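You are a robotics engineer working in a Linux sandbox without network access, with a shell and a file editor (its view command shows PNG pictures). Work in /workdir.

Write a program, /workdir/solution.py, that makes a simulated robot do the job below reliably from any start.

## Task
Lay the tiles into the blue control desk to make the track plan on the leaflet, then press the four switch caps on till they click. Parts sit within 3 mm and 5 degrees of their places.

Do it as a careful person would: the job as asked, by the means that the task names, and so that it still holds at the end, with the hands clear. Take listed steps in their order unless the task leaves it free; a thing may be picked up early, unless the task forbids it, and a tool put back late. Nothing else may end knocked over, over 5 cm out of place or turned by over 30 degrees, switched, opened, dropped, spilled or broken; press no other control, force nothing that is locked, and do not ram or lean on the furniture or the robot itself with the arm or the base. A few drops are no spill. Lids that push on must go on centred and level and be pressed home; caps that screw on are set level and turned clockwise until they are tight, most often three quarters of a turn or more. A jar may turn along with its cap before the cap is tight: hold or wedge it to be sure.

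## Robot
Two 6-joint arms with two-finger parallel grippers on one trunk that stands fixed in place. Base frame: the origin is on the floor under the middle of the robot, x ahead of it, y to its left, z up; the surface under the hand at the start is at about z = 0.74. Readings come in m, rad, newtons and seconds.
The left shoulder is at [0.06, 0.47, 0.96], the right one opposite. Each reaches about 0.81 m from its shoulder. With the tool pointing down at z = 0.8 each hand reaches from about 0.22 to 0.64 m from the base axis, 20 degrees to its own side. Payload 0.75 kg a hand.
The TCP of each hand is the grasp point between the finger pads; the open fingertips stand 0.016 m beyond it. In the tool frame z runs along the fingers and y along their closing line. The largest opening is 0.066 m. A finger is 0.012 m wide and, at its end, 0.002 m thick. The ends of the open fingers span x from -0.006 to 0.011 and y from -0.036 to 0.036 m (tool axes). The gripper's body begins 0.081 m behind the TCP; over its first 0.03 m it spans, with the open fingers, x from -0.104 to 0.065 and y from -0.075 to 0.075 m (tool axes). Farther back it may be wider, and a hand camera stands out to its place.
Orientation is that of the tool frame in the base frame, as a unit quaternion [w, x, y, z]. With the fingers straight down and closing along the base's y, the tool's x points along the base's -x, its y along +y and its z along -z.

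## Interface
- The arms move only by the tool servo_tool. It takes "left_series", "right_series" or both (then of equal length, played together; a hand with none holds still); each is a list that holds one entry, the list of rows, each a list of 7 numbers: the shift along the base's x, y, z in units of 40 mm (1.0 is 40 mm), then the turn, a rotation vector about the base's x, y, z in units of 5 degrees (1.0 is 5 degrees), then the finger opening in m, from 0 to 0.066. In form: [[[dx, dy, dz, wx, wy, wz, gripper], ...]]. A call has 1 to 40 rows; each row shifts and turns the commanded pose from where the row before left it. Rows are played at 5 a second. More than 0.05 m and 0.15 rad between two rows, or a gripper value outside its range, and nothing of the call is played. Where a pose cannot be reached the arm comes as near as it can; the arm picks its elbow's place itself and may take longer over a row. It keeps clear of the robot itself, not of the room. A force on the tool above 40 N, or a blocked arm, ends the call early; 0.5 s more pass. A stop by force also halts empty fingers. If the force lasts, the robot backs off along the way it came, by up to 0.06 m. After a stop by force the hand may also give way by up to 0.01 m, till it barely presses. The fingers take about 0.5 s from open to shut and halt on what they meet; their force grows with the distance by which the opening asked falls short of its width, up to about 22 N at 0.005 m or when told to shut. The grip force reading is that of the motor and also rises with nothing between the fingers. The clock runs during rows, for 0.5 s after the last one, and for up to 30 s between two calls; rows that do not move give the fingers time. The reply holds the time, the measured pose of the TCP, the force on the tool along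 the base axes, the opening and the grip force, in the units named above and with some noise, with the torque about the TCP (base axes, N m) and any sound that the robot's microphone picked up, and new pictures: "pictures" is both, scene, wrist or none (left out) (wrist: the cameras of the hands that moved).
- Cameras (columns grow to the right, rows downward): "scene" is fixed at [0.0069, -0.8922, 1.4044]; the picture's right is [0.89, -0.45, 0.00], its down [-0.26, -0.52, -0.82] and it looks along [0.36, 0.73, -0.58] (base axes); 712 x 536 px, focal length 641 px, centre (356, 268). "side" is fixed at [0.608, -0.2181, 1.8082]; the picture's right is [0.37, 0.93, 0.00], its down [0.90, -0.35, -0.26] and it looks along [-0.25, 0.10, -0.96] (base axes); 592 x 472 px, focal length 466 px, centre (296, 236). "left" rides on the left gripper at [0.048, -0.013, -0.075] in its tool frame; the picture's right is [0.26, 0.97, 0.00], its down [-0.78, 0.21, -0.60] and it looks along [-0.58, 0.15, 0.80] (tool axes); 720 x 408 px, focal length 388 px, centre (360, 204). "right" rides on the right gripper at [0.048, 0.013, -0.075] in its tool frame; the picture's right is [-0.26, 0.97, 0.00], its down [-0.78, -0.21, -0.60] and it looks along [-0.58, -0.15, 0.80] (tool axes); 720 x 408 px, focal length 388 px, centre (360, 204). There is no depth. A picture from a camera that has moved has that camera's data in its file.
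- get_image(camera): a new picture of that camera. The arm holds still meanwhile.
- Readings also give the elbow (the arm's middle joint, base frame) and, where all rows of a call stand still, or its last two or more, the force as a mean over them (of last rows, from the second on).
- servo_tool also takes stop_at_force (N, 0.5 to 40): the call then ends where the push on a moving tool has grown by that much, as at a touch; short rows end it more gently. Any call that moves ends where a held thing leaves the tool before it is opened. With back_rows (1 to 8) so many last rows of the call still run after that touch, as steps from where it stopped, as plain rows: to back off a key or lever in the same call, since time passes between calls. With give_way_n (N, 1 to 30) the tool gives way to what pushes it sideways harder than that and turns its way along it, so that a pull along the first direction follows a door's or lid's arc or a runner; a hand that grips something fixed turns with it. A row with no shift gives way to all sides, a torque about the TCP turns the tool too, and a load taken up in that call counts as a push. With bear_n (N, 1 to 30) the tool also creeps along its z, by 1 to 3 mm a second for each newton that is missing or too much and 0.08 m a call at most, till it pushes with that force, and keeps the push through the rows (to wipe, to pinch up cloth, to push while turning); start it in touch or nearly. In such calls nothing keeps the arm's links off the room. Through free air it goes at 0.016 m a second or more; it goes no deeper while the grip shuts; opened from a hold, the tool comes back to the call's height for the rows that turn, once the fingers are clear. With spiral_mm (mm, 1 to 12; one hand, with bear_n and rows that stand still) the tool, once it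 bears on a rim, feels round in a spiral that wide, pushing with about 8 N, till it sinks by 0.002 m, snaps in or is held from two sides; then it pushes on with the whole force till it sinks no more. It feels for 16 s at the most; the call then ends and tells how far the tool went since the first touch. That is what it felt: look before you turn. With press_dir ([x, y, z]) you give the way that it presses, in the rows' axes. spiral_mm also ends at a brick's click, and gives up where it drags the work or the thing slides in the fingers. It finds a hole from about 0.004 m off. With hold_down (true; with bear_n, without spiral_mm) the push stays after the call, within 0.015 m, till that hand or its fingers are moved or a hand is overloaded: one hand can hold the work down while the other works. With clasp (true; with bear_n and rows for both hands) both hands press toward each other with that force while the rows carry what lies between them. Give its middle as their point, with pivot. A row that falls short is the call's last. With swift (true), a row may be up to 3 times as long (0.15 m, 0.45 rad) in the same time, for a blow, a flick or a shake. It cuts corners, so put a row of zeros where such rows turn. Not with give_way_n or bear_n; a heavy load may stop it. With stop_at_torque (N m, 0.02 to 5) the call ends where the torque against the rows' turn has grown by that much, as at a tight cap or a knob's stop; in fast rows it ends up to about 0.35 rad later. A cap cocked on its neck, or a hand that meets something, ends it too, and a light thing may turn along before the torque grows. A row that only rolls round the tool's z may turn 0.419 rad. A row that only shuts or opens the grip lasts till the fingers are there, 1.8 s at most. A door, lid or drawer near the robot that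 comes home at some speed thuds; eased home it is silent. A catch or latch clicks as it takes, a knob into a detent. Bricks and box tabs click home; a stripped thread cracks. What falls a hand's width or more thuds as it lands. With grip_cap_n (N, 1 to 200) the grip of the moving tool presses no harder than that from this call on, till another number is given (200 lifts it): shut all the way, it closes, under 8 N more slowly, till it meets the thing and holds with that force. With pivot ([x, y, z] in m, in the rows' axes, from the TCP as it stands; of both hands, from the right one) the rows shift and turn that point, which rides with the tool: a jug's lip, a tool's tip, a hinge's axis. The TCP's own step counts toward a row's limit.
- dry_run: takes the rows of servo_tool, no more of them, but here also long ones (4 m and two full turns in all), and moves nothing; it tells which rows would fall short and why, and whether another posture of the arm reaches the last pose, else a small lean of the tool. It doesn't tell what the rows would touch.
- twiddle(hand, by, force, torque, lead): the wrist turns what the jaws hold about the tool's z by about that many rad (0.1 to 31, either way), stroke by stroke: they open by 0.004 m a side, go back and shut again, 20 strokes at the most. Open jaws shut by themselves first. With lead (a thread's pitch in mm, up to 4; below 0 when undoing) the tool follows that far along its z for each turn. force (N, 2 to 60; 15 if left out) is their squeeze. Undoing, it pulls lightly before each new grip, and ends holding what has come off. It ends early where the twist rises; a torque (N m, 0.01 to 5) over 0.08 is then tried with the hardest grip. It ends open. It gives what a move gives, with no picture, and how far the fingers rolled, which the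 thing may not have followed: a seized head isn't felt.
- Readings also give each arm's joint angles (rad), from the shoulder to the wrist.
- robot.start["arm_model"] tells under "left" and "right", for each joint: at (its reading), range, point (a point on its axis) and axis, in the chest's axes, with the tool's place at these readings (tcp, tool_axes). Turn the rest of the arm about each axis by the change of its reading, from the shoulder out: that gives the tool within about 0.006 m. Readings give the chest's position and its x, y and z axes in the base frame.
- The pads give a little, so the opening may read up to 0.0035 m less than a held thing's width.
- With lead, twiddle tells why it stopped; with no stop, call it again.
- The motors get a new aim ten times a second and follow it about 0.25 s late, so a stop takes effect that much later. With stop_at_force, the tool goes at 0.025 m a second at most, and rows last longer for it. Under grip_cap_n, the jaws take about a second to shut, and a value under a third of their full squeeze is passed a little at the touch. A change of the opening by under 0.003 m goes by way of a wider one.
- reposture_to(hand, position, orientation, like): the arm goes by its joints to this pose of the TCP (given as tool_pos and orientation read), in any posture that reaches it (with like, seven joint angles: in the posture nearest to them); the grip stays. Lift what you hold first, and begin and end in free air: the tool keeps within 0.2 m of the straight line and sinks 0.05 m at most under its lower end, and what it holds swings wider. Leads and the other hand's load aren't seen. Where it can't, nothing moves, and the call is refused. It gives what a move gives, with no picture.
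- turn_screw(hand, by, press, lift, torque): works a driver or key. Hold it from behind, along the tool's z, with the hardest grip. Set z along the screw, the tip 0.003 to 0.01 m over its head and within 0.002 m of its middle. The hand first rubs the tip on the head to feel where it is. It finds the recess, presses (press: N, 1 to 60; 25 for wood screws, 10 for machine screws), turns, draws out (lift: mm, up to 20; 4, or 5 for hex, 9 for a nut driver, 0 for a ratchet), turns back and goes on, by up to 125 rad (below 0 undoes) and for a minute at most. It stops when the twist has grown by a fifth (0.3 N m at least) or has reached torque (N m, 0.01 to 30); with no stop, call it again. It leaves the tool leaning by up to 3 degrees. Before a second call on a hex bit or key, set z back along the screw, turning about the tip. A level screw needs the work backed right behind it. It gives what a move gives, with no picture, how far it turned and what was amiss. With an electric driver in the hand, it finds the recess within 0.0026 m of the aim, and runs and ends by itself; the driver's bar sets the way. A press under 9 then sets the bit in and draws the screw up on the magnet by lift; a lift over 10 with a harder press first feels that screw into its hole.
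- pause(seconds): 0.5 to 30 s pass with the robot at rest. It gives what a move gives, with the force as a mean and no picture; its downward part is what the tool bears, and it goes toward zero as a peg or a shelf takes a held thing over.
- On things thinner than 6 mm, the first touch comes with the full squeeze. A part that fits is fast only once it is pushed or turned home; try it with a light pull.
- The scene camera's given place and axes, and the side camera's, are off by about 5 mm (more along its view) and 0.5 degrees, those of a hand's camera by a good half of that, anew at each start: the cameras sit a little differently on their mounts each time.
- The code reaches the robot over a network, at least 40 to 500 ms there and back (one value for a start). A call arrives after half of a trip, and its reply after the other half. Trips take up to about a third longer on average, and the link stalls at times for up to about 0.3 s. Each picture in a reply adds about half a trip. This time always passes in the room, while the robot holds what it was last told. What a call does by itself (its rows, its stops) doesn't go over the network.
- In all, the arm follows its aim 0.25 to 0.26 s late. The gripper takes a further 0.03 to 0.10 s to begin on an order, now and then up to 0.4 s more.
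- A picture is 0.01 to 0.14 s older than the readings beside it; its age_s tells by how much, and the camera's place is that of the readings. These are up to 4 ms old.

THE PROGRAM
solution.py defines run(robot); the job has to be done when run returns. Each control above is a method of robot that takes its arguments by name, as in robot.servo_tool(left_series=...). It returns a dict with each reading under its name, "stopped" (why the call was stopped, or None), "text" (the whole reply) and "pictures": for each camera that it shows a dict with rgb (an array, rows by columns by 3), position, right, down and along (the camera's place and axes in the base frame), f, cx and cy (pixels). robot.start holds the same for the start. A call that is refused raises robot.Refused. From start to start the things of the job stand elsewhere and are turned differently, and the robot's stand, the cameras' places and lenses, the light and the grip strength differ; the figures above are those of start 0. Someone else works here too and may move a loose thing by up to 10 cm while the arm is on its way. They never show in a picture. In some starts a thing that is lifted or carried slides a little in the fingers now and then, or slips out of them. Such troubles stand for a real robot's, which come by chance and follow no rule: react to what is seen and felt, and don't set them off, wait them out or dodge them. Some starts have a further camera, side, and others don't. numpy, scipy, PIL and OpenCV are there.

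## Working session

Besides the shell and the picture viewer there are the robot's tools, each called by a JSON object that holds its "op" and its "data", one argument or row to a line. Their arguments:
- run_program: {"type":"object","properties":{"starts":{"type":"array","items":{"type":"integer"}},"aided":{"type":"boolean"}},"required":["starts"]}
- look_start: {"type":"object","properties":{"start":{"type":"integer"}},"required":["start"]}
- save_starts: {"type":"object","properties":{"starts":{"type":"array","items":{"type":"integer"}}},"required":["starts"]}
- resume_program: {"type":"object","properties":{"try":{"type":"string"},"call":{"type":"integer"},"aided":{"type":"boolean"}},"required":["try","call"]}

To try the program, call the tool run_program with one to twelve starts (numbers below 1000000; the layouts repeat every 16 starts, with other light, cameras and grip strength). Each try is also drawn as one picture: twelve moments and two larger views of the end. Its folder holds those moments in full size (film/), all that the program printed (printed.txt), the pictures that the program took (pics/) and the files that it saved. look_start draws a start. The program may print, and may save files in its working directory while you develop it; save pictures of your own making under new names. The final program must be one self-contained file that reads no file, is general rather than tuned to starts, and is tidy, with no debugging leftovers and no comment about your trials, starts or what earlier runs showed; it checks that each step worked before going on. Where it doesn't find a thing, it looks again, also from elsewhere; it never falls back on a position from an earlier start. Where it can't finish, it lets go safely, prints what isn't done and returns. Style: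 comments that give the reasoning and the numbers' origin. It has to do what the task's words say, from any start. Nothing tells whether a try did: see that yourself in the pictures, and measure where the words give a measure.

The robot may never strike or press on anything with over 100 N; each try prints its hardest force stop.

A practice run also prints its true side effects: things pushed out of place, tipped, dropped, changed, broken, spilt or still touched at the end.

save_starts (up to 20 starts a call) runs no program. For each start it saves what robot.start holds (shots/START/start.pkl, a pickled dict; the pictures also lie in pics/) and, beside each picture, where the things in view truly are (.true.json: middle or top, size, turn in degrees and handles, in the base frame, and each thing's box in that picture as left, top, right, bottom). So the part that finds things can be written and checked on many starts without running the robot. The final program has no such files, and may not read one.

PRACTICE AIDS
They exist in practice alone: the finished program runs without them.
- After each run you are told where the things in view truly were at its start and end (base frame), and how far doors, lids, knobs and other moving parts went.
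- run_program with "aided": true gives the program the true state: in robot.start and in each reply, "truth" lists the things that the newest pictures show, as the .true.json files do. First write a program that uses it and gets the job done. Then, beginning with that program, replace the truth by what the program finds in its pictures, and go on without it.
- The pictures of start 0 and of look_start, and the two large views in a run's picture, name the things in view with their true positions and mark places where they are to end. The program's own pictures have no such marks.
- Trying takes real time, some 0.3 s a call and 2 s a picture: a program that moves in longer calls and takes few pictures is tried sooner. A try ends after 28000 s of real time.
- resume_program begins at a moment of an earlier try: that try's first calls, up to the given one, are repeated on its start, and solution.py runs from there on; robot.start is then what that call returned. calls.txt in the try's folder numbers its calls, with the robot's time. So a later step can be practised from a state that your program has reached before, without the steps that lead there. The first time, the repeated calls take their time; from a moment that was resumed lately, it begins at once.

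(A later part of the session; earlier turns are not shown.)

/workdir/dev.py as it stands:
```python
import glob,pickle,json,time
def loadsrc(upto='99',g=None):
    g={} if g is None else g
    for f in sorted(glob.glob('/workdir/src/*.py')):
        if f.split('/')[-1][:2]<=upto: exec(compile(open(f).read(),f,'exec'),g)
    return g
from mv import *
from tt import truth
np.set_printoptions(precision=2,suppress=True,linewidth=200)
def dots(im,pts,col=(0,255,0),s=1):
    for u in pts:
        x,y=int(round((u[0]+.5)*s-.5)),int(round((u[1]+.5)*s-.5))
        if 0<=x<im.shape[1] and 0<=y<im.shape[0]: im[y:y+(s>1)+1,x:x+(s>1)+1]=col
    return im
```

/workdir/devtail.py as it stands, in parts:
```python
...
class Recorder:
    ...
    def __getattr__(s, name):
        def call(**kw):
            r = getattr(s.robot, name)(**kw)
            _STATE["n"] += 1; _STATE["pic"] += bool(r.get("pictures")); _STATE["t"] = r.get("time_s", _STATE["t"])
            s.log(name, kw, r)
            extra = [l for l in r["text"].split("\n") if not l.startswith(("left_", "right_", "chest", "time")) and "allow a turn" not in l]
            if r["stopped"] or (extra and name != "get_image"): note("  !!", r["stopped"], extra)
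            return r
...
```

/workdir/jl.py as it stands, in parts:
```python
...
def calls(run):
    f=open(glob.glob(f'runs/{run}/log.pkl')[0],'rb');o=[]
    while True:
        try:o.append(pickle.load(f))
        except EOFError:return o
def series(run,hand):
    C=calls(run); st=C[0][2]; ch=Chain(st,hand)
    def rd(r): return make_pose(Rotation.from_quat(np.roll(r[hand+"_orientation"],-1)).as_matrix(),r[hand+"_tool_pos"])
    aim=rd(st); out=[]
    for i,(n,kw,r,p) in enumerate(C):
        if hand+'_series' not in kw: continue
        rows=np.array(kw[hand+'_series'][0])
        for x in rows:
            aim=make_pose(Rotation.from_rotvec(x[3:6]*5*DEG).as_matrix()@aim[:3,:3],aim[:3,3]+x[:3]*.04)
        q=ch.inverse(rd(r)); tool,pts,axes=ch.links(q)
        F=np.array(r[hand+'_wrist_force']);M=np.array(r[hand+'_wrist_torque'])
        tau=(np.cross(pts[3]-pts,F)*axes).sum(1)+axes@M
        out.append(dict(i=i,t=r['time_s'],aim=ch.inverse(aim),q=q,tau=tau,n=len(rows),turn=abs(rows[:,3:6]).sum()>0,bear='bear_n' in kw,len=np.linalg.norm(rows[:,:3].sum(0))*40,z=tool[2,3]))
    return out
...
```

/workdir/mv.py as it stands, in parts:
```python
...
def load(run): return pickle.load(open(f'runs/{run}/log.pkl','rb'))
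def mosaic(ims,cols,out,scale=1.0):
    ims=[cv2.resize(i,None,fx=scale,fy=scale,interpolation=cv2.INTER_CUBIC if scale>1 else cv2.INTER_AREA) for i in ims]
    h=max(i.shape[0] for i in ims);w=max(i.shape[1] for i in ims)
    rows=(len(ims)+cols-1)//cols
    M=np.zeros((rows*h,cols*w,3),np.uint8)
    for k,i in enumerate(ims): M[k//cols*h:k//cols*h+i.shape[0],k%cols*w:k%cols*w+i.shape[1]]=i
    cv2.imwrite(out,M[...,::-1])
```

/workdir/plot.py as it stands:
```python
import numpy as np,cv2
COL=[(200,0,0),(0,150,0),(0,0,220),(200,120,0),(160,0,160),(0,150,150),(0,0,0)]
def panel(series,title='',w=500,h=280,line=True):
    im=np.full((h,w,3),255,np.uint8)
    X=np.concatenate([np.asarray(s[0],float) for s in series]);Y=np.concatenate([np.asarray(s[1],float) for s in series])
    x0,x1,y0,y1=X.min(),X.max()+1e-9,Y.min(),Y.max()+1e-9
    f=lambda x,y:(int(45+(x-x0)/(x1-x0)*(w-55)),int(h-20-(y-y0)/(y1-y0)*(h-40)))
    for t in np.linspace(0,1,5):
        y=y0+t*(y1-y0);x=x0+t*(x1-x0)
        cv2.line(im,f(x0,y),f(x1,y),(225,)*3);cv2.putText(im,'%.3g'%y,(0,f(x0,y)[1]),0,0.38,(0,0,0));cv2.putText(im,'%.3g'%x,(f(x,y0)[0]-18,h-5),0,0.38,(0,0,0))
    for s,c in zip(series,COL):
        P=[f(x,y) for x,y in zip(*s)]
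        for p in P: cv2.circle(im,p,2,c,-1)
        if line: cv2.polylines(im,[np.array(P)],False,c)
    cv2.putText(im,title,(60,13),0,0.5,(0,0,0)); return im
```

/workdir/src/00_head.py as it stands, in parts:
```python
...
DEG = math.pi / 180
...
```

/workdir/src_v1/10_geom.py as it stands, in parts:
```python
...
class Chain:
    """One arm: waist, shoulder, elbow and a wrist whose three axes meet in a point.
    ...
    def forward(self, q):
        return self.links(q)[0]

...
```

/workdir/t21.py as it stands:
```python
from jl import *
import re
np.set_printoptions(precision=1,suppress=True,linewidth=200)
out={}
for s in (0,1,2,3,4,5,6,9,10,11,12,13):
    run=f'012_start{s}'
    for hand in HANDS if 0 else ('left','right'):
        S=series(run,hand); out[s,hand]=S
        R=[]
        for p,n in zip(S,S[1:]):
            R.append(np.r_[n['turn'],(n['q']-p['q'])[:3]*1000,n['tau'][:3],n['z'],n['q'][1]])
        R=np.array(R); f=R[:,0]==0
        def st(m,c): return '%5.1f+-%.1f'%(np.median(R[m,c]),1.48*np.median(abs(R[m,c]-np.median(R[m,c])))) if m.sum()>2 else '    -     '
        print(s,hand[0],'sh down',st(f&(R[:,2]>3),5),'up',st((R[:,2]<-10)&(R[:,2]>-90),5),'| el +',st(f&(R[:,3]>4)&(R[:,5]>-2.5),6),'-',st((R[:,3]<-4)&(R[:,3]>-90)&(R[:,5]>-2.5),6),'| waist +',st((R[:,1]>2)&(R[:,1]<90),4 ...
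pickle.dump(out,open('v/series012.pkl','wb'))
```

{"op": "run_program", "data": {
  "starts": [0],
  "aided": true
}}

```text
start 0: the program ran to its end; ended at 311 s after 302 calls; force stops 0; side effects: none; picture: runs/013_start0/film.png
truly, at the start (base frame, m): buffer stop tile middle [0.372, -0.448, 0.751], turned -139.0 degrees; platform tile middle [0.55, 0.155, 0.751], turned 4.0 degrees; curve tile middle [0.458, -0.379, 0.751], turned 88.0 degrees; engine shed tile middle [0.632, 0.145, 0.751], turned 136.0 degrees; signal tile middle [0.297, 0.02, 0.751], turned -169.0 degrees; points tile middle [0.629, -0.421, 0.751], turned -179.0 degrees; points tile middle [0.478, 0.006, 0.751], turned -49.0 degrees; mirrored points tile middle [0.253, -0.096, 0.751], turned -100.0 degrees; blank tile middle [0.456, -0.481, 0.751], turned 76.0 degrees; curve tile middle [0.307, 0.094, 0.751], turned 80.0 degrees; straight tile middle [0.403, 0.134, 0.751], turned -120.0 degrees; turntable tile middle [0.37, -0.331, 0.751], turned 12.0 degrees; black switch cap middle [0.309, -0.148, 0.748], turned -178.0 degrees; black switch cap middle [0.422, -0.556, 0.748], turned 11.0 degrees; black switch cap middle [0.577, -0.474, 0.748], turned 151.0 degrees; green switch cap middle [0.452, 0.068, 0.748], turned -103.0 degrees
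truly, at the end (base frame, m): buffer stop tile middle [0.372, -0.448, 0.751], turned -139.0 degrees; platform tile middle [0.55, 0.155, 0.751], turned 4.0 degrees; curve tile middle [0.458, -0.379, 0.751], turned 88.0 degrees; engine shed tile middle [0.632, 0.145, 0.751], turned 136.0 degrees; signal tile middle [0.297, 0.02, 0.751], turned -169.0 degrees; points tile middle [0.629, -0.421, 0.751], turned -179.0 degrees; points tile middle [0.478, 0.006, 0.751], turned -49.0 degrees; mirrored points tile middle [0.253, -0.096, 0.751], turned -100.0 degrees; blank tile middle [0.456, -0.481, 0.751], turned 76.0 degrees; curve tile middle [0.307, 0.094, 0.751], turned 80.0 degrees; straight tile middle [0.403, 0.134, 0.751], turned -120.0 degrees; turntable tile middle [0.37, -0.331, 0.751], turned 12.0 degrees; black switch cap middle [0.309, -0.148, 0.748], turned -178.0 degrees; black switch cap middle [0.422, -0.556, 0.748], turned 11.0 degrees; black switch cap middle [0.577, -0.474, 0.748], turned 151.0 degrees; green switch cap middle [0.452, 0.068, 0.748], turned -103.0 degrees
Traceback (most recent call last):
  File "solution.py", line 1642, in run
    try: main(Recorder(robot))
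         ~~~~^^^^^^^^^^^^^^^^^
  File "solution.py", line 1668, in main
    raw(way() * size * MM, n)
    ~~~^^^^^^^^^^^^^^^^^^^^^^
  File "solution.py", line 1652, in raw
    arm.send([np.r_[v / n, 0, 0, 0]] * n + [np.zeros(6)] * hold)
    ~~~~~~~~^^^^^^^^^^^^^^^^^^^^^^^^^^^^^^^^^^^^^^^^^^^^^^^^^^^^
  File "solution.py", line 835, in send
    raise Halted(reply["stopped"] or "a pose was out of reach")
<run_path>.Halted: a pose was out of reach
```

```bash
cd /workdir && cat > t23.py <<'E'
from jl import *
from plot import panel
run='013_start0'
S={s['i']:s for s in series(run,'right')}
ims=[]
for l in open(f'runs/{run}/dbg.txt'):
    if 'SEQ' in l:
        w=l.split(); c=int(w[0][1:]); n=int(w[-1])
        ss=[S[i] for i in range(c,c+n+1) if i in S]
        lag=np.array([s['aim']-s['q'] for s in ss])*1000; x=np.arange(len(ss))
        js=[0,5,3] if w[5]=='t' else [1,2,4]
        ims.append(panel([(x,lag[:,j]-lag[:,j].mean()*(w[5]=='d')) for j in js],' '.join(w[4:]),w=300,h=200))
mosaic(ims,6,'v/m.png')
E
python3 t23.py
```

```text
(no output)
```

View /workdir/v/m.png

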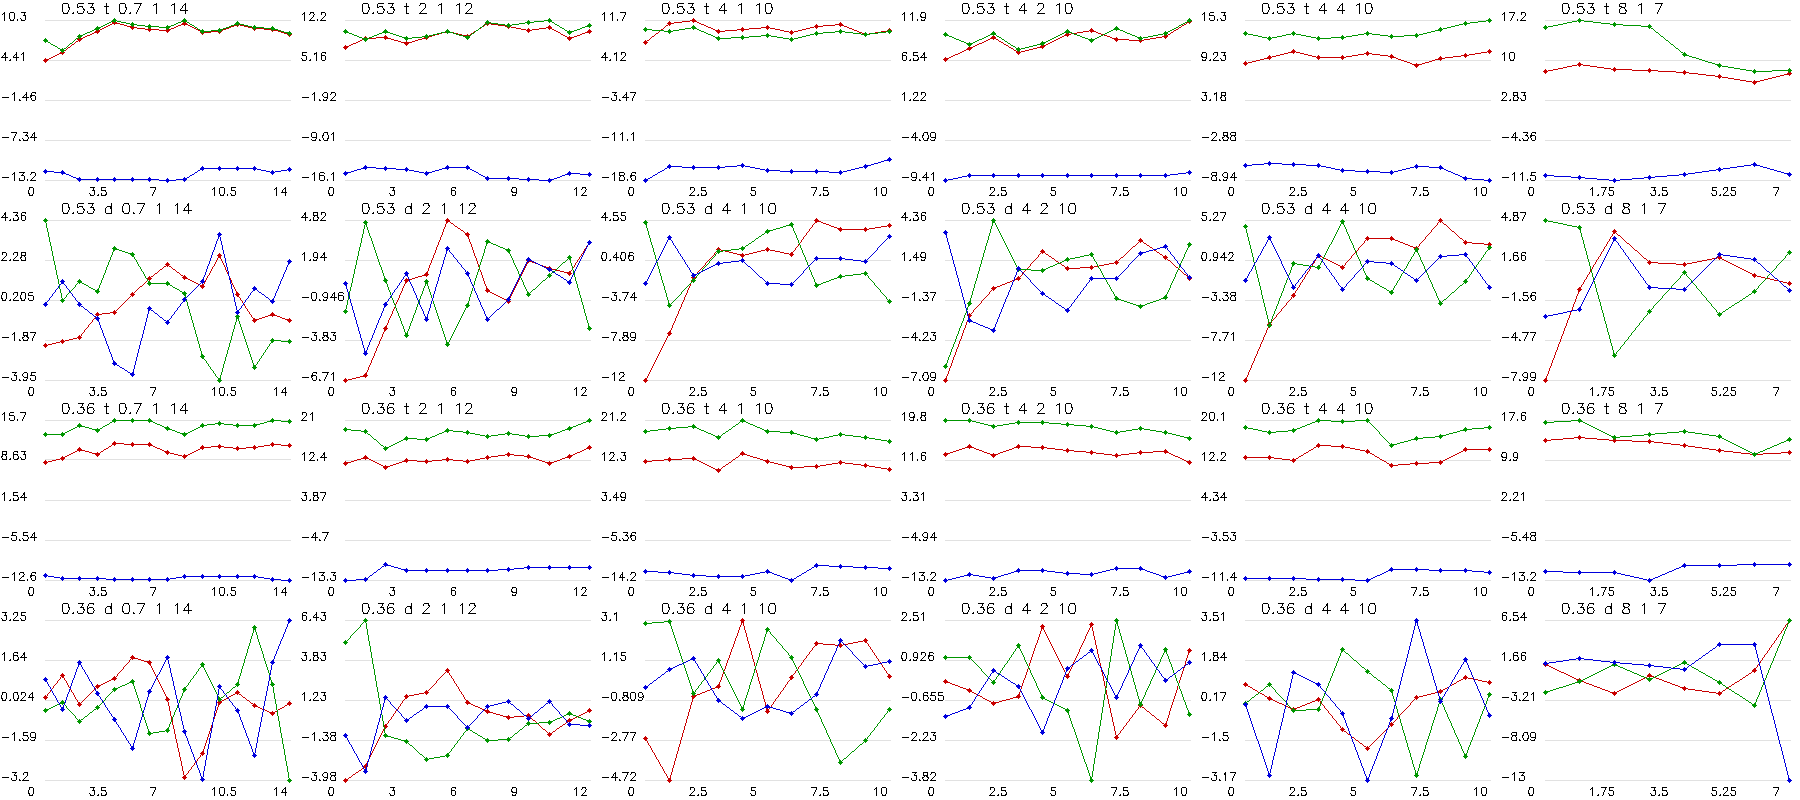

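```bash
cd /workdir && sed -i "s/out.append(dict(i=i,/out.append(dict(qj=ch.angles(r[hand+'_joint angles']),F=F,i=i,/" jl.py && sed -i "s/s\['aim'\]-s\['q'\]/s['aim']-s['qj']/" t23.py && python3 t23.py
```

```text
(no output)
```

View /workdir/v/m.png

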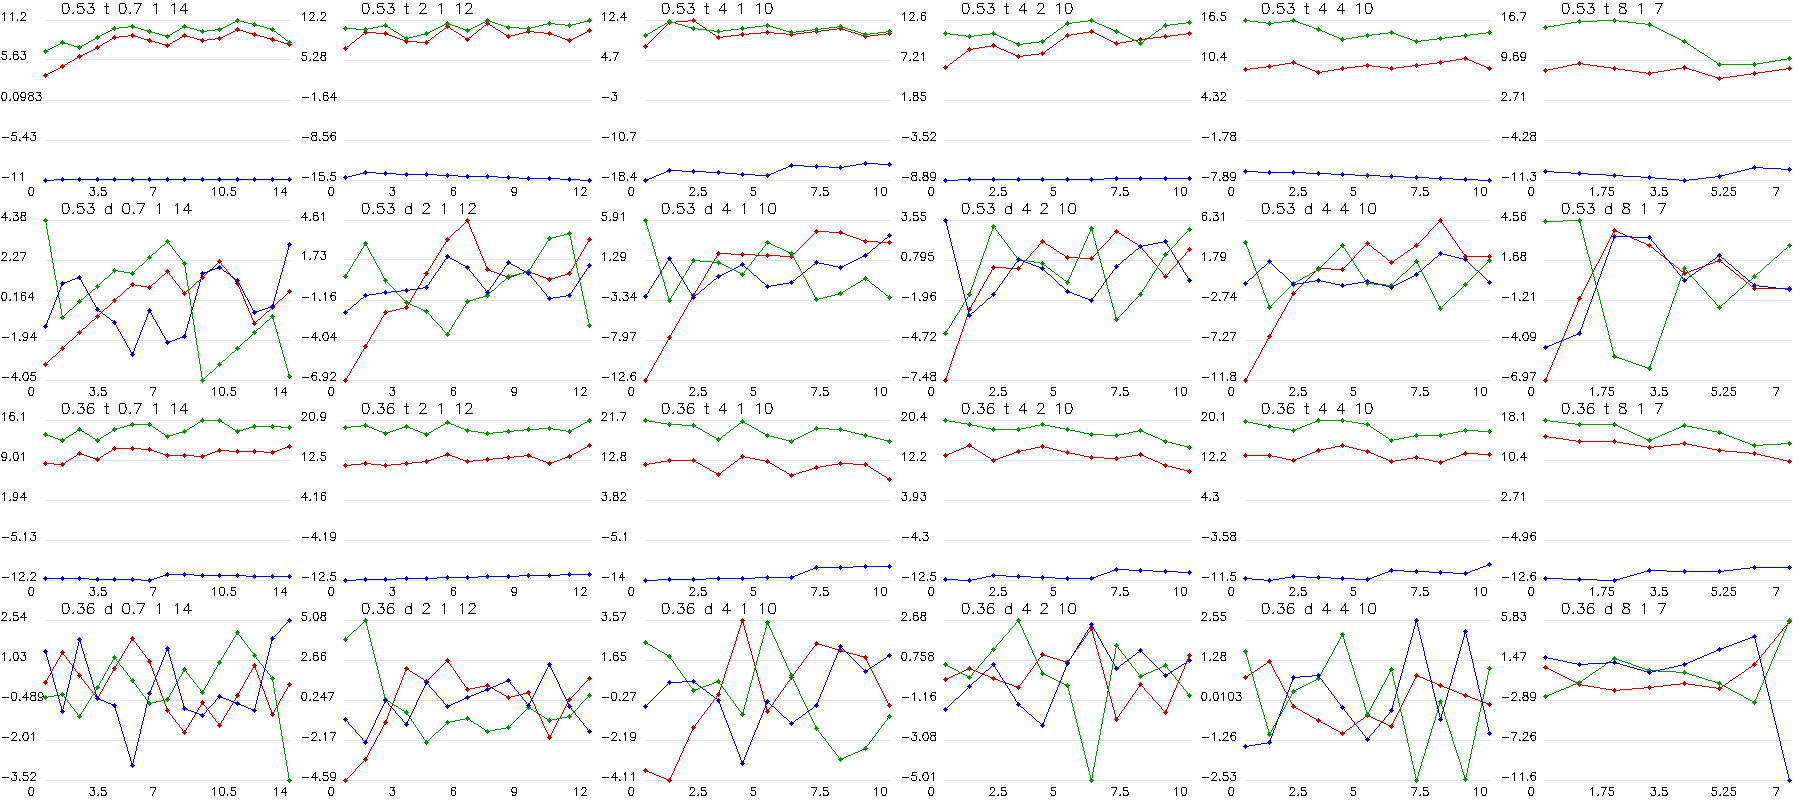

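```bash
cd /workdir && cat > t24.py <<'E'
from jl import *
from plot import panel
from scipy.optimize import least_squares
D=pickle.load(open('v/series012.pkl','rb'))
R=[]
for (s,h),S in D.items():
    for p,n in zip(S,S[1:]):
        if not n['turn'] and n['len']>0.5 and n['len']<20 and n['i']==p['i']+1: R.append(np.r_[(n['aim']-p['aim'])*1000,(n['q']-p['q'])*1000,p['tau'],n['tau'],n['q'],s,h=='left',n['z']])
R=np.array(R); da,dq,t0,t1,q=[R[:,6*i:6*i+6] for i in range(5)]
free=(t1[:,1]>-2.6)&(t1[:,2]>-1.8)&(t0[:,1]>-2.6)&(t0[:,2]>-1.8)
ims=[]
for j in range(6):
    def res(x):
        b,k,P=x; s=np.clip(-(t0[free,j]-b)/k*1000,-P,P)+da[free,j]
        return s-np.clip(s,-P,P)-dq[free,j]
    o=least_squares(res,[[0,.8,.1,0,0,0][j],[100,140,140,40,40,40][j],[2,16,7,2,2,2][j]],loss='soft_l1',f_scale=2)
    print(j,o.x,np.std(o.fun),np.std((da-dq)[free,j]))
    ims.append(panel([(np.clip(dq[free,j],-20,20),np.clip(t1[free,j],-4,4))],f'tau{j} vs dq',line=False))
m=(dq[:,1]>3)
ims.append(panel([(q[m,1],np.clip(t1[m,1],-5,1))],'sh slide vs q1',line=False))
m=(dq[:,2]>4)
ims.append(panel([(q[m,1]+q[m,2],np.clip(t1[m,2],-4,1))],'el slide vs q1+q2',line=False))
ims.append(panel([(np.clip(t1[:,1],-8,4),np.clip(t1[:,2],-6,4))],'el vs sh',line=False))
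mosaic(ims,3,'v/m.png')
E
python3 t24.py
```

```text
0 [-2.14e+04  4.26e+08  5.14e+00] 1.305496088785057 3.28207881627134
1 [  0.98 123.08  17.4 ] 2.7817399156742706 5.569708441343813
2 [ 0.27 55.28  7.65] 5.203673348907381 9.713470281889048
3 [ 0.   15.57  3.28] 1.7399574565450027 2.2878226562974655
4 [-0.02 59.52  3.94] 3.895141605054345 5.265460851187715
5 [     80.83 1150875.84       3.63] 2.772414693152486 3.6758164404666185
```

View /workdir/v/m.png

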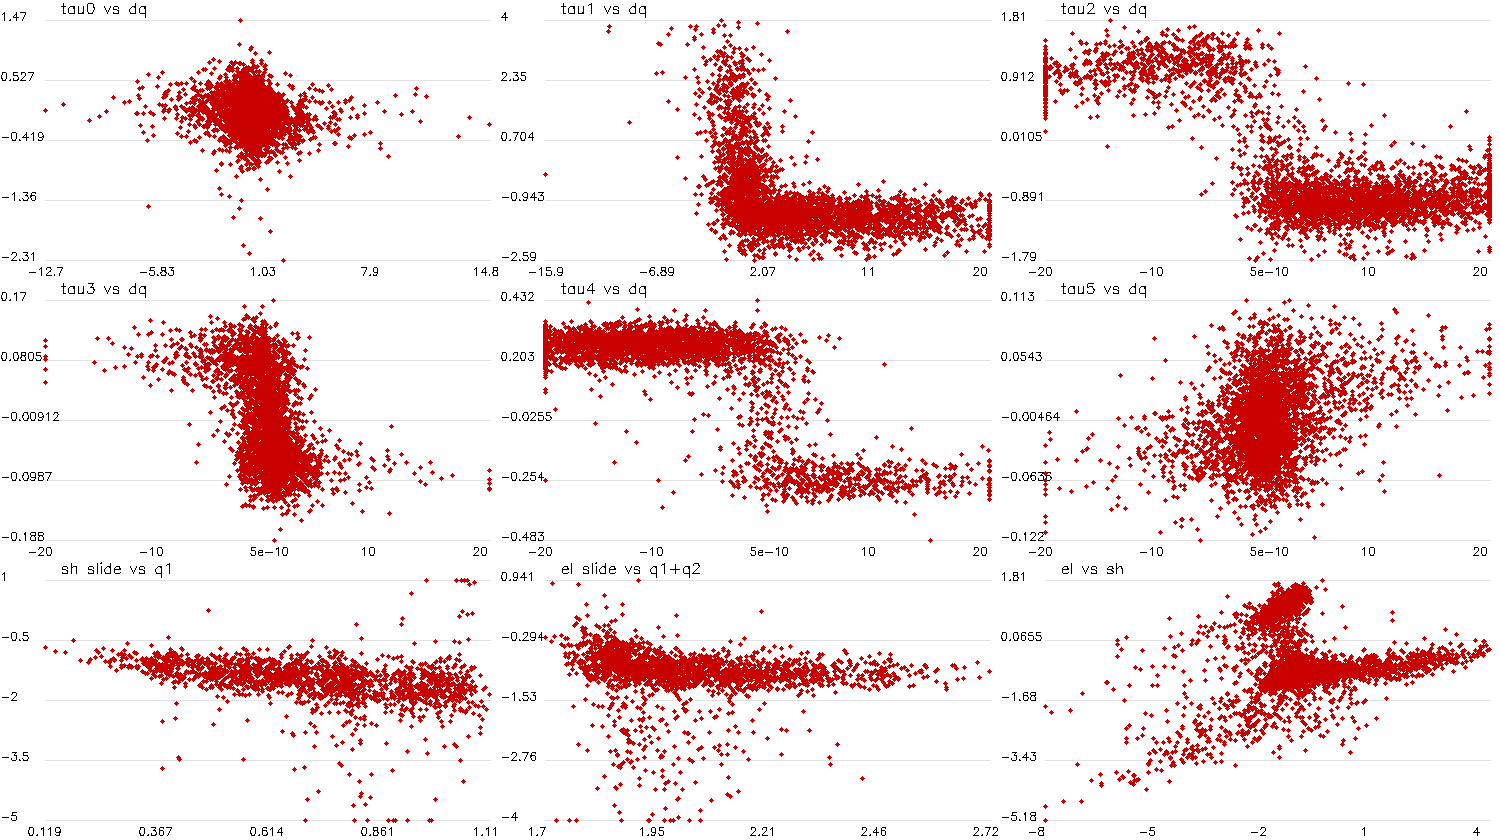

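```bash
cd /workdir && for s in 1 3; do grep -E '!!' runs/012_start$s/dbg.txt | cut -c1-330; done; cat > t25.py <<'E'
from jl import *
import re
np.set_printoptions(precision=1,suppress=True,linewidth=200,formatter={'float':lambda x:'%5.1f'%x})
D=pickle.load(open('v/series012.pkl','rb'))
for s in map(int,sys.argv[1:]):
    S={x['i']:x for h in ('left','right') for x in D[s,h]}
    last=0;snap=-1
    for l in open(f'runs/012_start{s}/dbg.txt'):
        c=int(l.split()[0][1:]) if l[0]=='c' else 0
        if 'snap' in l: snap=c
        if 'PRESS' in l:
            for k in ([c-2,c-1,c] if c>last+1 else [c]):
                x=S[k]; print(k,'tau',x['tau'][:5],'F',x['F'],'lag',(x['aim']-x['q'])[[1,2,4]]*1000,'z %.1f'%(x['z']*1000),l.split('PRESS')[1].strip() if k==c else 'q %s'%x['q'][1:5],'SNAP' if snap==k else '')
            last=c
E
python3 t25.py 3 1
```

```text
c536 p87 998s   !! None ['heard: snap']
c583 p92 1069s   !! None ['heard: snap']
c632 p97 1142s   !! stopped in row 2 (right hand): the force on the tool passed its limit at 42 N (the readings are from after the stop); the commanded pose is now the measured one ['heard: snap', 'stops so far: 1, the hardest at 42 N', 'stopped in row 2 (right hand): the force on the tool passed its limit at 42 N (the readings 
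c633 p97 1144s   !! None ['stops so far: 1, the hardest at 42 N']
c634 p97 1146s   !! None ['stops so far: 1, the hardest at 42 N']
c635 p98 1146s   !! None ['stops so far: 1, the hardest at 42 N']
c636 p98 1150s   !! None ['stops so far: 1, the hardest at 42 N']
c637 p99 1150s   !! None ['stops so far: 1, the hardest at 42 N']
c638 p99 1160s   !! None ['stops so far: 1, the hardest at 42 N']
c639 p99 1162s   !! None ['stops so far: 1, the hardest at 42 N']
c640 p100 1163s   !! None ['stops so far: 1, the hardest at 42 N']
c641 p100 1171s   !! None ['stops so far: 1, the hardest at 42 N']
c642 p101 1172s   !! None ['stops so far: 1, the hardest at 42 N']
c643 p101 1178s   !! None ['stops so far: 1, the hardest at 42 N']
c644 p102 1179s   !! None ['stops so far: 1, the hardest at 42 N']
c645 p102 1182s   !! None ['stops so far: 1, the hardest at 42 N']
c646 p103 1183s   !! None ['stops so far: 1, the hardest at 42 N']
c647 p103 1193s   !! None ['stops so far: 1, the hardest at 42 N']
c648 p103 1196s   !! None ['stops so far: 1, the hardest at 42 N']
c649 p104 1197s   !! None ['stops so far: 1, the hardest at 42 N']
c650 p104 1204s   !! None ['stops so far: 1, the hardest at 42 N']
c651 p105 1205s   !! None ['stops so far: 1, the hardest at 42 N']
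c652 p105 1209s   !! None ['stops so far: 1, the hardest at 42 N']
c653 p105 1217s   !! None ['stops so far: 1, the hardest at 42 N']
c654 p106 1218s   !! None ['stops so far: 1, the hardest at 42 N']
c655 p106 1222s   !! None ['stops so far: 1, the hardest at 42 N']
c656 p107 1223s   !! None ['stops so far: 1, the hardest at 42 N']
c657 p107 1226s   !! None ['stops so far: 1, the hardest at 42 N']
c658 p108 1227s   !! None ['stops so far: 1, the hardest at 42 N']
c659 p108 1233s   !! None ['stops so far: 1, the hardest at 42 N']
c660 p108 1236s   !! None ['stops so far: 1, the hardest at 42 N']
c661 p109 1236s   !! None ['stops so far: 1, the hardest at 42 N']
c662 p109 1241s   !! None ['stops so far: 1, the hardest at 42 N']
c663 p110 1242s   !! None ['stops so far: 1, the hardest at 42 N']
c664 p110 1246s   !! None ['stops so far: 1, the hardest at 42 N']
c665 p111 1246s   !! None ['stops so far: 1, the hardest at 42 N']
c666 p111 1251s   !! None ['stops so far: 1, the hardest at 42 N']
c667 p112 1252s   !! None ['stops so far: 1, the hardest at 42 N']
c668 p112 1255s   !! None ['stops so far: 1, the hardest at 42 N']
c669 p112 1258s   !! None ['stops so far: 1, the hardest at 42 N']
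c670 p113 1259s   !! None ['stops so far: 1, the hardest at 42 N']
c671 p113 1267s   !! None ['stops so far: 1, the hardest at 42 N']
c672 p114 1268s   !! None ['stops so far: 1, the hardest at 42 N']
c673 p114 1277s   !! None ['stops so far: 1, the hardest at 42 N']
c674 p114 1281s   !! None ['stops so far: 1, the hardest at 42 N']
c675 p115 1282s   !! None ['stops so far: 1, the hardest at 42 N']
c676 p115 1289s   !! None ['stops so far: 1, the hardest at 42 N']
c677 p116 1290s   !! None ['stops so far: 1, the hardest at 42 N']
c678 p116 1295s   !! None ['stops so far: 1, the hardest at 42 N']
c679 p116 1299s   !! None ['stops so far: 1, the hardest at 42 N']
c680 p117 1300s   !! None ['stops so far: 1, the hardest at 42 N']
c681 p117 1301s   !! None ['stops so far: 1, the hardest at 42 N']
c682 p117 1303s   !! None ['stops so far: 1, the hardest at 42 N']
c683 p117 1304s   !! None ['stops so far: 1, the hardest at 42 N']
c684 p117 1305s   !! None ['stops so far: 1, the hardest at 42 N']
c685 p117 1306s   !! None ['stops so far: 1, the hardest at 42 N']
c686 p117 1308s   !! None ['stops so far: 1, the hardest at 42 N']
c687 p118 1309s   !! None ['stops so far: 1, the hardest at 42 N']
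c688 p118 1312s   !! None ['stops so far: 1, the hardest at 42 N']
c689 p118 1314s   !! None ['stops so far: 1, the hardest at 42 N']
c690 p119 1315s   !! None ['stops so far: 1, the hardest at 42 N']
c691 p119 1316s   !! None ['stops so far: 1, the hardest at 42 N']
c692 p119 1318s   !! None ['stops so far: 1, the hardest at 42 N']
c693 p119 1319s   !! None ['stops so far: 1, the hardest at 42 N']
c694 p119 1320s   !! None ['stops so far: 1, the hardest at 42 N']
c695 p119 1321s   !! None ['stops so far: 1, the hardest at 42 N']
c696 p119 1322s   !! None ['stops so far: 1, the hardest at 42 N']
c697 p119 1324s   !! None ['stops so far: 1, the hardest at 42 N']
c698 p119 1325s   !! None ['stops so far: 1, the hardest at 42 N']
c699 p119 1326s   !! None ['stops so far: 1, the hardest at 42 N']
c700 p119 1328s   !! None ['stops so far: 1, the hardest at 42 N']
c701 p119 1329s   !! None ['stops so far: 1, the hardest at 42 N']
c702 p120 1330s   !! None ['stops so far: 1, the hardest at 42 N']
c703 p120 1335s   !! None ['stops so far: 1, the hardest at 42 N']
c704 p120 1340s   !! None ['stops so far: 1, the hardest at 42 N']
c705 p121 1341s   !! None ['stops so far: 1, the hardest at 42 N']
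c706 p121 1342s   !! None ['stops so far: 1, the hardest at 42 N']
c707 p121 1344s   !! None ['stops so far: 1, the hardest at 42 N']
c708 p121 1345s   !! None ['stops so far: 1, the hardest at 42 N']
c709 p121 1346s   !! None ['stops so far: 1, the hardest at 42 N']
c710 p121 1348s   !! None ['stops so far: 1, the hardest at 42 N']
c711 p121 1349s   !! None ['stops so far: 1, the hardest at 42 N']
c712 p121 1352s   !! None ['stops so far: 1, the hardest at 42 N']
c713 p122 1353s   !! None ['stops so far: 1, the hardest at 42 N']
c714 p122 1354s   !! None ['stops so far: 1, the hardest at 42 N']
c715 p122 1356s   !! None ['stops so far: 1, the hardest at 42 N']
c716 p122 1357s   !! None ['stops so far: 1, the hardest at 42 N']
c717 p122 1358s   !! None ['stops so far: 1, the hardest at 42 N']
c718 p122 1359s   !! None ['stops so far: 1, the hardest at 42 N']
c719 p122 1360s   !! None ['stops so far: 1, the hardest at 42 N']
c720 p122 1362s   !! None ['stops so far: 1, the hardest at 42 N']
c721 p123 1363s   !! None ['stops so far: 1, the hardest at 42 N']
c722 p123 1367s   !! None ['stops so far: 1, the hardest at 42 N']
c723 p123 1369s   !! None ['stops so far: 1, the hardest at 42 N']
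c724 p124 1370s   !! None ['stops so far: 1, the hardest at 42 N']
c725 p124 1371s   !! None ['stops so far: 1, the hardest at 42 N']
c726 p124 1373s   !! None ['stops so far: 1, the hardest at 42 N']
c727 p124 1374s   !! None ['stops so far: 1, the hardest at 42 N']
c728 p124 1375s   !! None ['stops so far: 1, the hardest at 42 N']
c729 p124 1376s   !! None ['stops so far: 1, the hardest at 42 N']
c730 p124 1378s   !! None ['stops so far: 1, the hardest at 42 N']
c731 p124 1379s   !! None ['stops so far: 1, the hardest at 42 N']
c732 p124 1380s   !! None ['stops so far: 1, the hardest at 42 N']
c733 p124 1381s   !! None ['stops so far: 1, the hardest at 42 N']
c734 p124 1382s   !! None ['stops so far: 1, the hardest at 42 N']
c735 p124 1384s   !! None ['stops so far: 1, the hardest at 42 N']
c736 p124 1385s   !! None ['stops so far: 1, the hardest at 42 N']
c737 p124 1389s   !! None ['stops so far: 1, the hardest at 42 N']
c738 p124 1390s   !! None ['stops so far: 1, the hardest at 42 N']
c739 p124 1391s   !! None ['stops so far: 1, the hardest at 42 N']
c740 p124 1396s   !! None ['stops so far: 1, the hardest at 42 N']
c741 p124 1397s   !! None ['stops so far: 1, the hardest at 42 N']
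c742 p124 1398s   !! None ['stops so far: 1, the hardest at 42 N']
c743 p124 1400s   !! None ['stops so far: 1, the hardest at 42 N']
c744 p124 1401s   !! None ['stops so far: 1, the hardest at 42 N']
c745 p125 1402s   !! None ['stops so far: 1, the hardest at 42 N']
c746 p125 1404s   !! None ['stops so far: 1, the hardest at 42 N']
c747 p125 1405s   !! None ['stops so far: 1, the hardest at 42 N']
c748 p125 1406s   !! None ['stops so far: 1, the hardest at 42 N']
c749 p125 1408s   !! None ['stops so far: 1, the hardest at 42 N']
c750 p125 1409s   !! None ['stops so far: 1, the hardest at 42 N']
c751 p125 1410s   !! None ['stops so far: 1, the hardest at 42 N']
c752 p125 1411s   !! None ['stops so far: 1, the hardest at 42 N']
c753 p125 1412s   !! None ['stops so far: 1, the hardest at 42 N']
c754 p125 1414s   !! None ['heard: snap', 'stops so far: 1, the hardest at 42 N']
c755 p125 1415s   !! None ['stops so far: 1, the hardest at 42 N']
c756 p125 1416s   !! None ['stops so far: 1, the hardest at 42 N']
c757 p125 1418s   !! None ['stops so far: 1, the hardest at 42 N']
c758 p126 1419s   !! None ['stops so far: 1, the hardest at 42 N']
c759 p126 1421s   !! None ['stops so far: 1, the hardest at 42 N']
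c760 p127 1422s   !! None ['stops so far: 1, the hardest at 42 N']
c761 p127 1427s   !! None ['stops so far: 1, the hardest at 42 N']
c571 p89 1022s   !! None ['heard: snap']
c612 p94 1086s   !! None ['heard: snap']
c680 p100 1190s   !! stopped in row 2 (left hand): the force on the tool passed its limit at 40 N (the readings are from after the stop); the commanded pose is now the measured one ['stops so far: 1, the hardest at 40 N', 'stopped in row 2 (left hand): the force on the tool passed its limit at 40 N (the readings are from after t
c681 p100 1192s   !! None ['stops so far: 1, the hardest at 40 N']
c682 p100 1193s   !! None ['stops so far: 1, the hardest at 40 N']
c683 p101 1194s   !! None ['stops so far: 1, the hardest at 40 N']
c684 p101 1202s   !! None ['stops so far: 1, the hardest at 40 N']
c685 p102 1203s   !! None ['stops so far: 1, the hardest at 40 N']
c686 p102 1208s   !! None ['stops so far: 1, the hardest at 40 N']
c687 p102 1211s   !! None ['stops so far: 1, the hardest at 40 N']
c688 p103 1212s   !! None ['stops so far: 1, the hardest at 40 N']
c689 p103 1219s   !! None ['stops so far: 1, the hardest at 40 N']
c690 p104 1220s   !! None ['stops so far: 1, the hardest at 40 N']
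c691 p104 1228s   !! None ['stops so far: 1, the hardest at 40 N']
c692 p104 1232s   !! None ['stops so far: 1, the hardest at 40 N']
c693 p105 1232s   !! None ['stops so far: 1, the hardest at 40 N']
c694 p105 1238s   !! None ['stops so far: 1, the hardest at 40 N']
c695 p106 1239s   !! None ['stops so far: 1, the hardest at 40 N']
c696 p106 1245s   !! None ['stops so far: 1, the hardest at 40 N']
c697 p107 1246s   !! None ['stops so far: 1, the hardest at 40 N']
c698 p107 1250s   !! None ['stops so far: 1, the hardest at 40 N']
c699 p107 1255s   !! None ['stops so far: 1, the hardest at 40 N']
c700 p108 1256s   !! None ['stops so far: 1, the hardest at 40 N']
c701 p108 1266s   !! None ['stops so far: 1, the hardest at 40 N']
c702 p108 1267s   !! None ['stops so far: 1, the hardest at 40 N']
c703 p109 1268s   !! None ['stops so far: 1, the hardest at 40 N']
c704 p109 1277s   !! None ['stops so far: 1, the hardest at 40 N']
c705 p109 1279s   !! None ['stops so far: 1, the hardest at 40 N']
c706 p110 1280s   !! None ['stops so far: 1, the hardest at 40 N']
c707 p110 1284s   !! None ['stops so far: 1, the hardest at 40 N']
c708 p111 1285s   !! None ['stops so far: 1, the hardest at 40 N']
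c709 p111 1294s   !! None ['stops so far: 1, the hardest at 40 N']
c710 p112 1295s   !! None ['stops so far: 1, the hardest at 40 N']
c711 p112 1298s   !! None ['stops so far: 1, the hardest at 40 N']
c712 p112 1301s   !! None ['stops so far: 1, the hardest at 40 N']
c713 p113 1302s   !! None ['stops so far: 1, the hardest at 40 N']
c714 p113 1305s   !! None ['stops so far: 1, the hardest at 40 N']
c715 p114 1306s   !! None ['stops so far: 1, the hardest at 40 N']
c716 p114 1310s   !! None ['stops so far: 1, the hardest at 40 N']
c717 p115 1311s   !! None ['stops so far: 1, the hardest at 40 N']
c718 p115 1314s   !! None ['stops so far: 1, the hardest at 40 N']
c719 p116 1315s   !! None ['stops so far: 1, the hardest at 40 N']
c720 p116 1318s   !! None ['stops so far: 1, the hardest at 40 N']
c721 p117 1319s   !! None ['stops so far: 1, the hardest at 40 N']
c722 p117 1325s   !! None ['stops so far: 1, the hardest at 40 N']
c723 p118 1326s   !! None ['stops so far: 1, the hardest at 40 N']
c724 p118 1328s   !! None ['stops so far: 1, the hardest at 40 N']
c725 p118 1329s   !! None ['stops so far: 1, the hardest at 40 N']
c726 p118 1330s   !! None ['stops so far: 1, the hardest at 40 N']
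c727 p118 1332s   !! None ['stops so far: 1, the hardest at 40 N']
c728 p118 1333s   !! None ['stops so far: 1, the hardest at 40 N']
c729 p118 1334s   !! None ['stops so far: 1, the hardest at 40 N']
c730 p118 1336s   !! None ['stops so far: 1, the hardest at 40 N']
c731 p119 1337s   !! None ['stops so far: 1, the hardest at 40 N']
c732 p119 1342s   !! None ['stops so far: 1, the hardest at 40 N']
c733 p119 1343s   !! None ['stops so far: 1, the hardest at 40 N']
c734 p120 1344s   !! None ['stops so far: 1, the hardest at 40 N']
c735 p120 1345s   !! None ['stops so far: 1, the hardest at 40 N']
c736 p120 1347s   !! None ['stops so far: 1, the hardest at 40 N']
c737 p120 1348s   !! None ['stops so far: 1, the hardest at 40 N']
c738 p120 1349s   !! None ['stops so far: 1, the hardest at 40 N']
c739 p120 1350s   !! None ['stops so far: 1, the hardest at 40 N']
c740 p120 1352s   !! None ['stops so far: 1, the hardest at 40 N']
c741 p120 1353s   !! None ['stops so far: 1, the hardest at 40 N']
c742 p120 1354s   !! None ['stops so far: 1, the hardest at 40 N']
c743 p120 1355s   !! None ['stops so far: 1, the hardest at 40 N']
c744 p120 1356s   !! None ['stops so far: 1, the hardest at 40 N']
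c745 p120 1358s   !! None ['stops so far: 1, the hardest at 40 N']
c746 p120 1359s   !! None ['stops so far: 1, the hardest at 40 N']
c747 p120 1360s   !! None ['stops so far: 1, the hardest at 40 N']
c748 p120 1362s   !! None ['stops so far: 1, the hardest at 40 N']
c749 p121 1363s   !! None ['stops so far: 1, the hardest at 40 N']
c750 p121 1364s   !! None ['stops so far: 1, the hardest at 40 N']
c751 p121 1366s   !! None ['stops so far: 1, the hardest at 40 N']
c752 p121 1367s   !! None ['stops so far: 1, the hardest at 40 N']
c753 p121 1368s   !! None ['stops so far: 1, the hardest at 40 N']
c754 p121 1369s   !! None ['stops so far: 1, the hardest at 40 N']
c755 p121 1370s   !! None ['heard: snap', 'stops so far: 1, the hardest at 40 N']
c756 p121 1372s   !! None ['stops so far: 1, the hardest at 40 N']
c757 p121 1373s   !! None ['stops so far: 1, the hardest at 40 N']
c758 p121 1375s   !! None ['stops so far: 1, the hardest at 40 N']
c759 p122 1376s   !! None ['stops so far: 1, the hardest at 40 N']
c760 p122 1377s   !! None ['stops so far: 1, the hardest at 40 N']
c761 p123 1378s   !! None ['stops so far: 1, the hardest at 40 N']
c762 p123 1383s   !! None ['stops so far: 1, the hardest at 40 N']Traceback (most recent call last):
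  File "/workdir/t25.py", line 13, in <module>
    x=S[k]; print(k,'tau',x['tau'][:5],'F',x['F'],'lag',(x['aim']-x['q'])[[1,2,4]]*1000,'z %.1f'%(x['z']*1000),l.split('PRESS')[1].strip() if k==c else 'q %s'%x['q'][1:5],'SNAP' if snap==k else '')
                                           ~^^^^^
KeyError: 'F'
```

```bash
cd /workdir && sed -i 's/("left_", "right_", "chest", "time"))/("left_", "right_", "chest", "time", "stops so far", "stopped in"))/' devtail.py && python3 t21.py >/dev/null && python3 t25.py 3 | head -45
```

```text
568 tau [  0.0   2.0  -0.6  -0.1   0.3] F [ 11.7  14.9  -1.6] lag [-31.0  33.4 -44.8] z 809.1 q [  1.0   0.8   0.0   1.1] 
569 tau [  0.2  -1.0   0.9  -0.1  -0.2] F [-10.1 -12.4   0.0] lag [-11.0  23.3 -42.0] z 813.4 q [  1.0   0.8   0.0   1.1] 
570 tau [ -0.5  -3.6  -1.4  -0.1  -0.2] F [ -3.0  -5.4   5.3] lag [ -5.6  30.5 -37.0] z 808.7 [1.1 1.1 1. ] 
571 tau [ -0.2  -6.1  -3.5  -0.1  -0.3] F [  2.1   2.1  10.4] lag [  3.1  42.6 -38.5] z 807.4 [ 1.1  0.8 -0.3] SNAP
608 tau [  0.6  -0.6  -0.9  -0.1   0.3] F [  3.6   6.4   2.3] lag [-27.1  65.7 -75.5] z 819.7 q [  0.9   0.9  -0.1   1.3] 
609 tau [  0.3  -1.7   0.8  -0.1  -0.3] F [-11.6 -14.5   0.6] lag [-29.8  67.2 -77.1] z 819.3 q [  1.0   0.9  -0.1   1.3] 
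610 tau [  0.2  -1.3  -0.4  -0.0   0.1] F [ -1.2  -1.0   2.2] lag [-25.4  72.7 -79.0] z 814.3 [1.  1.2 6.2] 
611 tau [ -0.3  -4.1  -1.9   0.0   0.1] F [ -0.3  -1.3   7.3] lag [-19.9  73.8 -77.9] z 808.7 [-0.9 -0.5  0.6] 
612 tau [  0.5  -7.3  -4.4   0.0   0.3] F [  4.5   7.3  14.0] lag [ -9.3  79.9 -75.4] z 807.6 [-0.4 -0.8 -0.5] SNAP
672 tau [ -0.4  -2.0   0.6  -0.0  -0.3] F [-13.0  15.2   1.5] lag [-24.3  44.7 -51.8] z 820.7 q [  1.0   0.8  -0.2   1.0] 
673 tau [ -0.3  -1.1  -1.0  -0.0   0.2] F [  3.7  -5.3   2.7] lag [-33.4  58.4 -54.1] z 820.6 q [  1.0   0.8  -0.2   1.0] 
674 tau [ -0.4  -1.2  -0.8   0.1   0.3] F [  1.9  -3.4   2.8] lag [-21.3  47.9 -47.3] z 812.6 [-0.5  2.3  5. ] 
675 tau [ -0.2  -4.6  -1.6   0.1  -0.1] F [ -5.5   6.3   7.3] lag [-12.6  52.5 -47.9] z 807.5 [-1.6  5.2 -0.3] 
676 tau [  0.2  -6.7  -3.6   0.1   0.2] F [  2.6  -2.5  12.2] lag [ -3.1  68.7 -50.4] z 807.2 [-1.6  5.2 -0.6] 
677 tau [ -0.1 -11.7  -5.9  -0.0  -0.4] F [ -1.1   0.9  19.4] lag [ 10.9  75.4 -43.6] z 807.0 [-1.8  5.  -0.8] 
678 tau [ -0.4 -13.6  -7.1   0.0  -0.3] F [ -0.1  -1.0  23.0] lag [ 27.5  78.4 -36.2] z 807.1 [-2.   5.4 -0.7] 
679 tau [ -0.3 -16.4  -9.2   0.1  -0.3] F [  5.2  -7.4  28.4] lag [ 42.1  84.6 -30.0] z 807.0 [-2.1  5.5 -0.8] 
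753 tau [ -0.6   1.3  -0.2   0.1   0.3] F [  7.5 -13.1  -0.5] lag [ 38.6 131.0 -50.3] z 811.0 q [  1.1   0.6  -0.1   1.2] 
754 tau [  0.1  -1.6   0.4   0.0  -0.3] F [-10.8  16.5   0.6] lag [ 56.0 113.2 -39.9] z 813.9 q [  1.1   0.6  -0.1   1.2] 
755 tau [  0.5  -3.0  -2.6   0.0   0.2] F [ 10.3 -14.0   6.7] lag [ 72.1  99.8 -28.7] z 808.1 [ 0.2  0.6 -0.4] SNAP
```

```bash
cd /workdir && cat > t26.py <<'E'
from jl import *
from plot import panel
D=pickle.load(open('v/series012.pkl','rb'))
st=calls('012_start3')[0][2]
ims=[]
for s,h in ((3,'left'),(0,'right'),(2,'right')):
    ch=Chain(st,h); S=D[s,h]; x=[k['i'] for k in S]
    A=np.array([ch.forward(k['aim']) for k in S]);Q=np.array([ch.forward(k['q']) for k in S])
    dp=(A-Q)[:,:3,3]*1000; dr=Rotation.from_matrix(A[:,:3,:3]@np.swapaxes(Q[:,:3,:3],1,2)).as_rotvec()/DEG
    ims+=[panel([(x,dp[:,j]) for j in range(3)],f'{s}{h} pos',w=750,h=260),panel([(x,dr[:,j]) for j in range(3)],'rot',w=750,h=260)]
mosaic(ims,2,'v/m.png')
E
python3 t26.py
```

```text
(no output)
```

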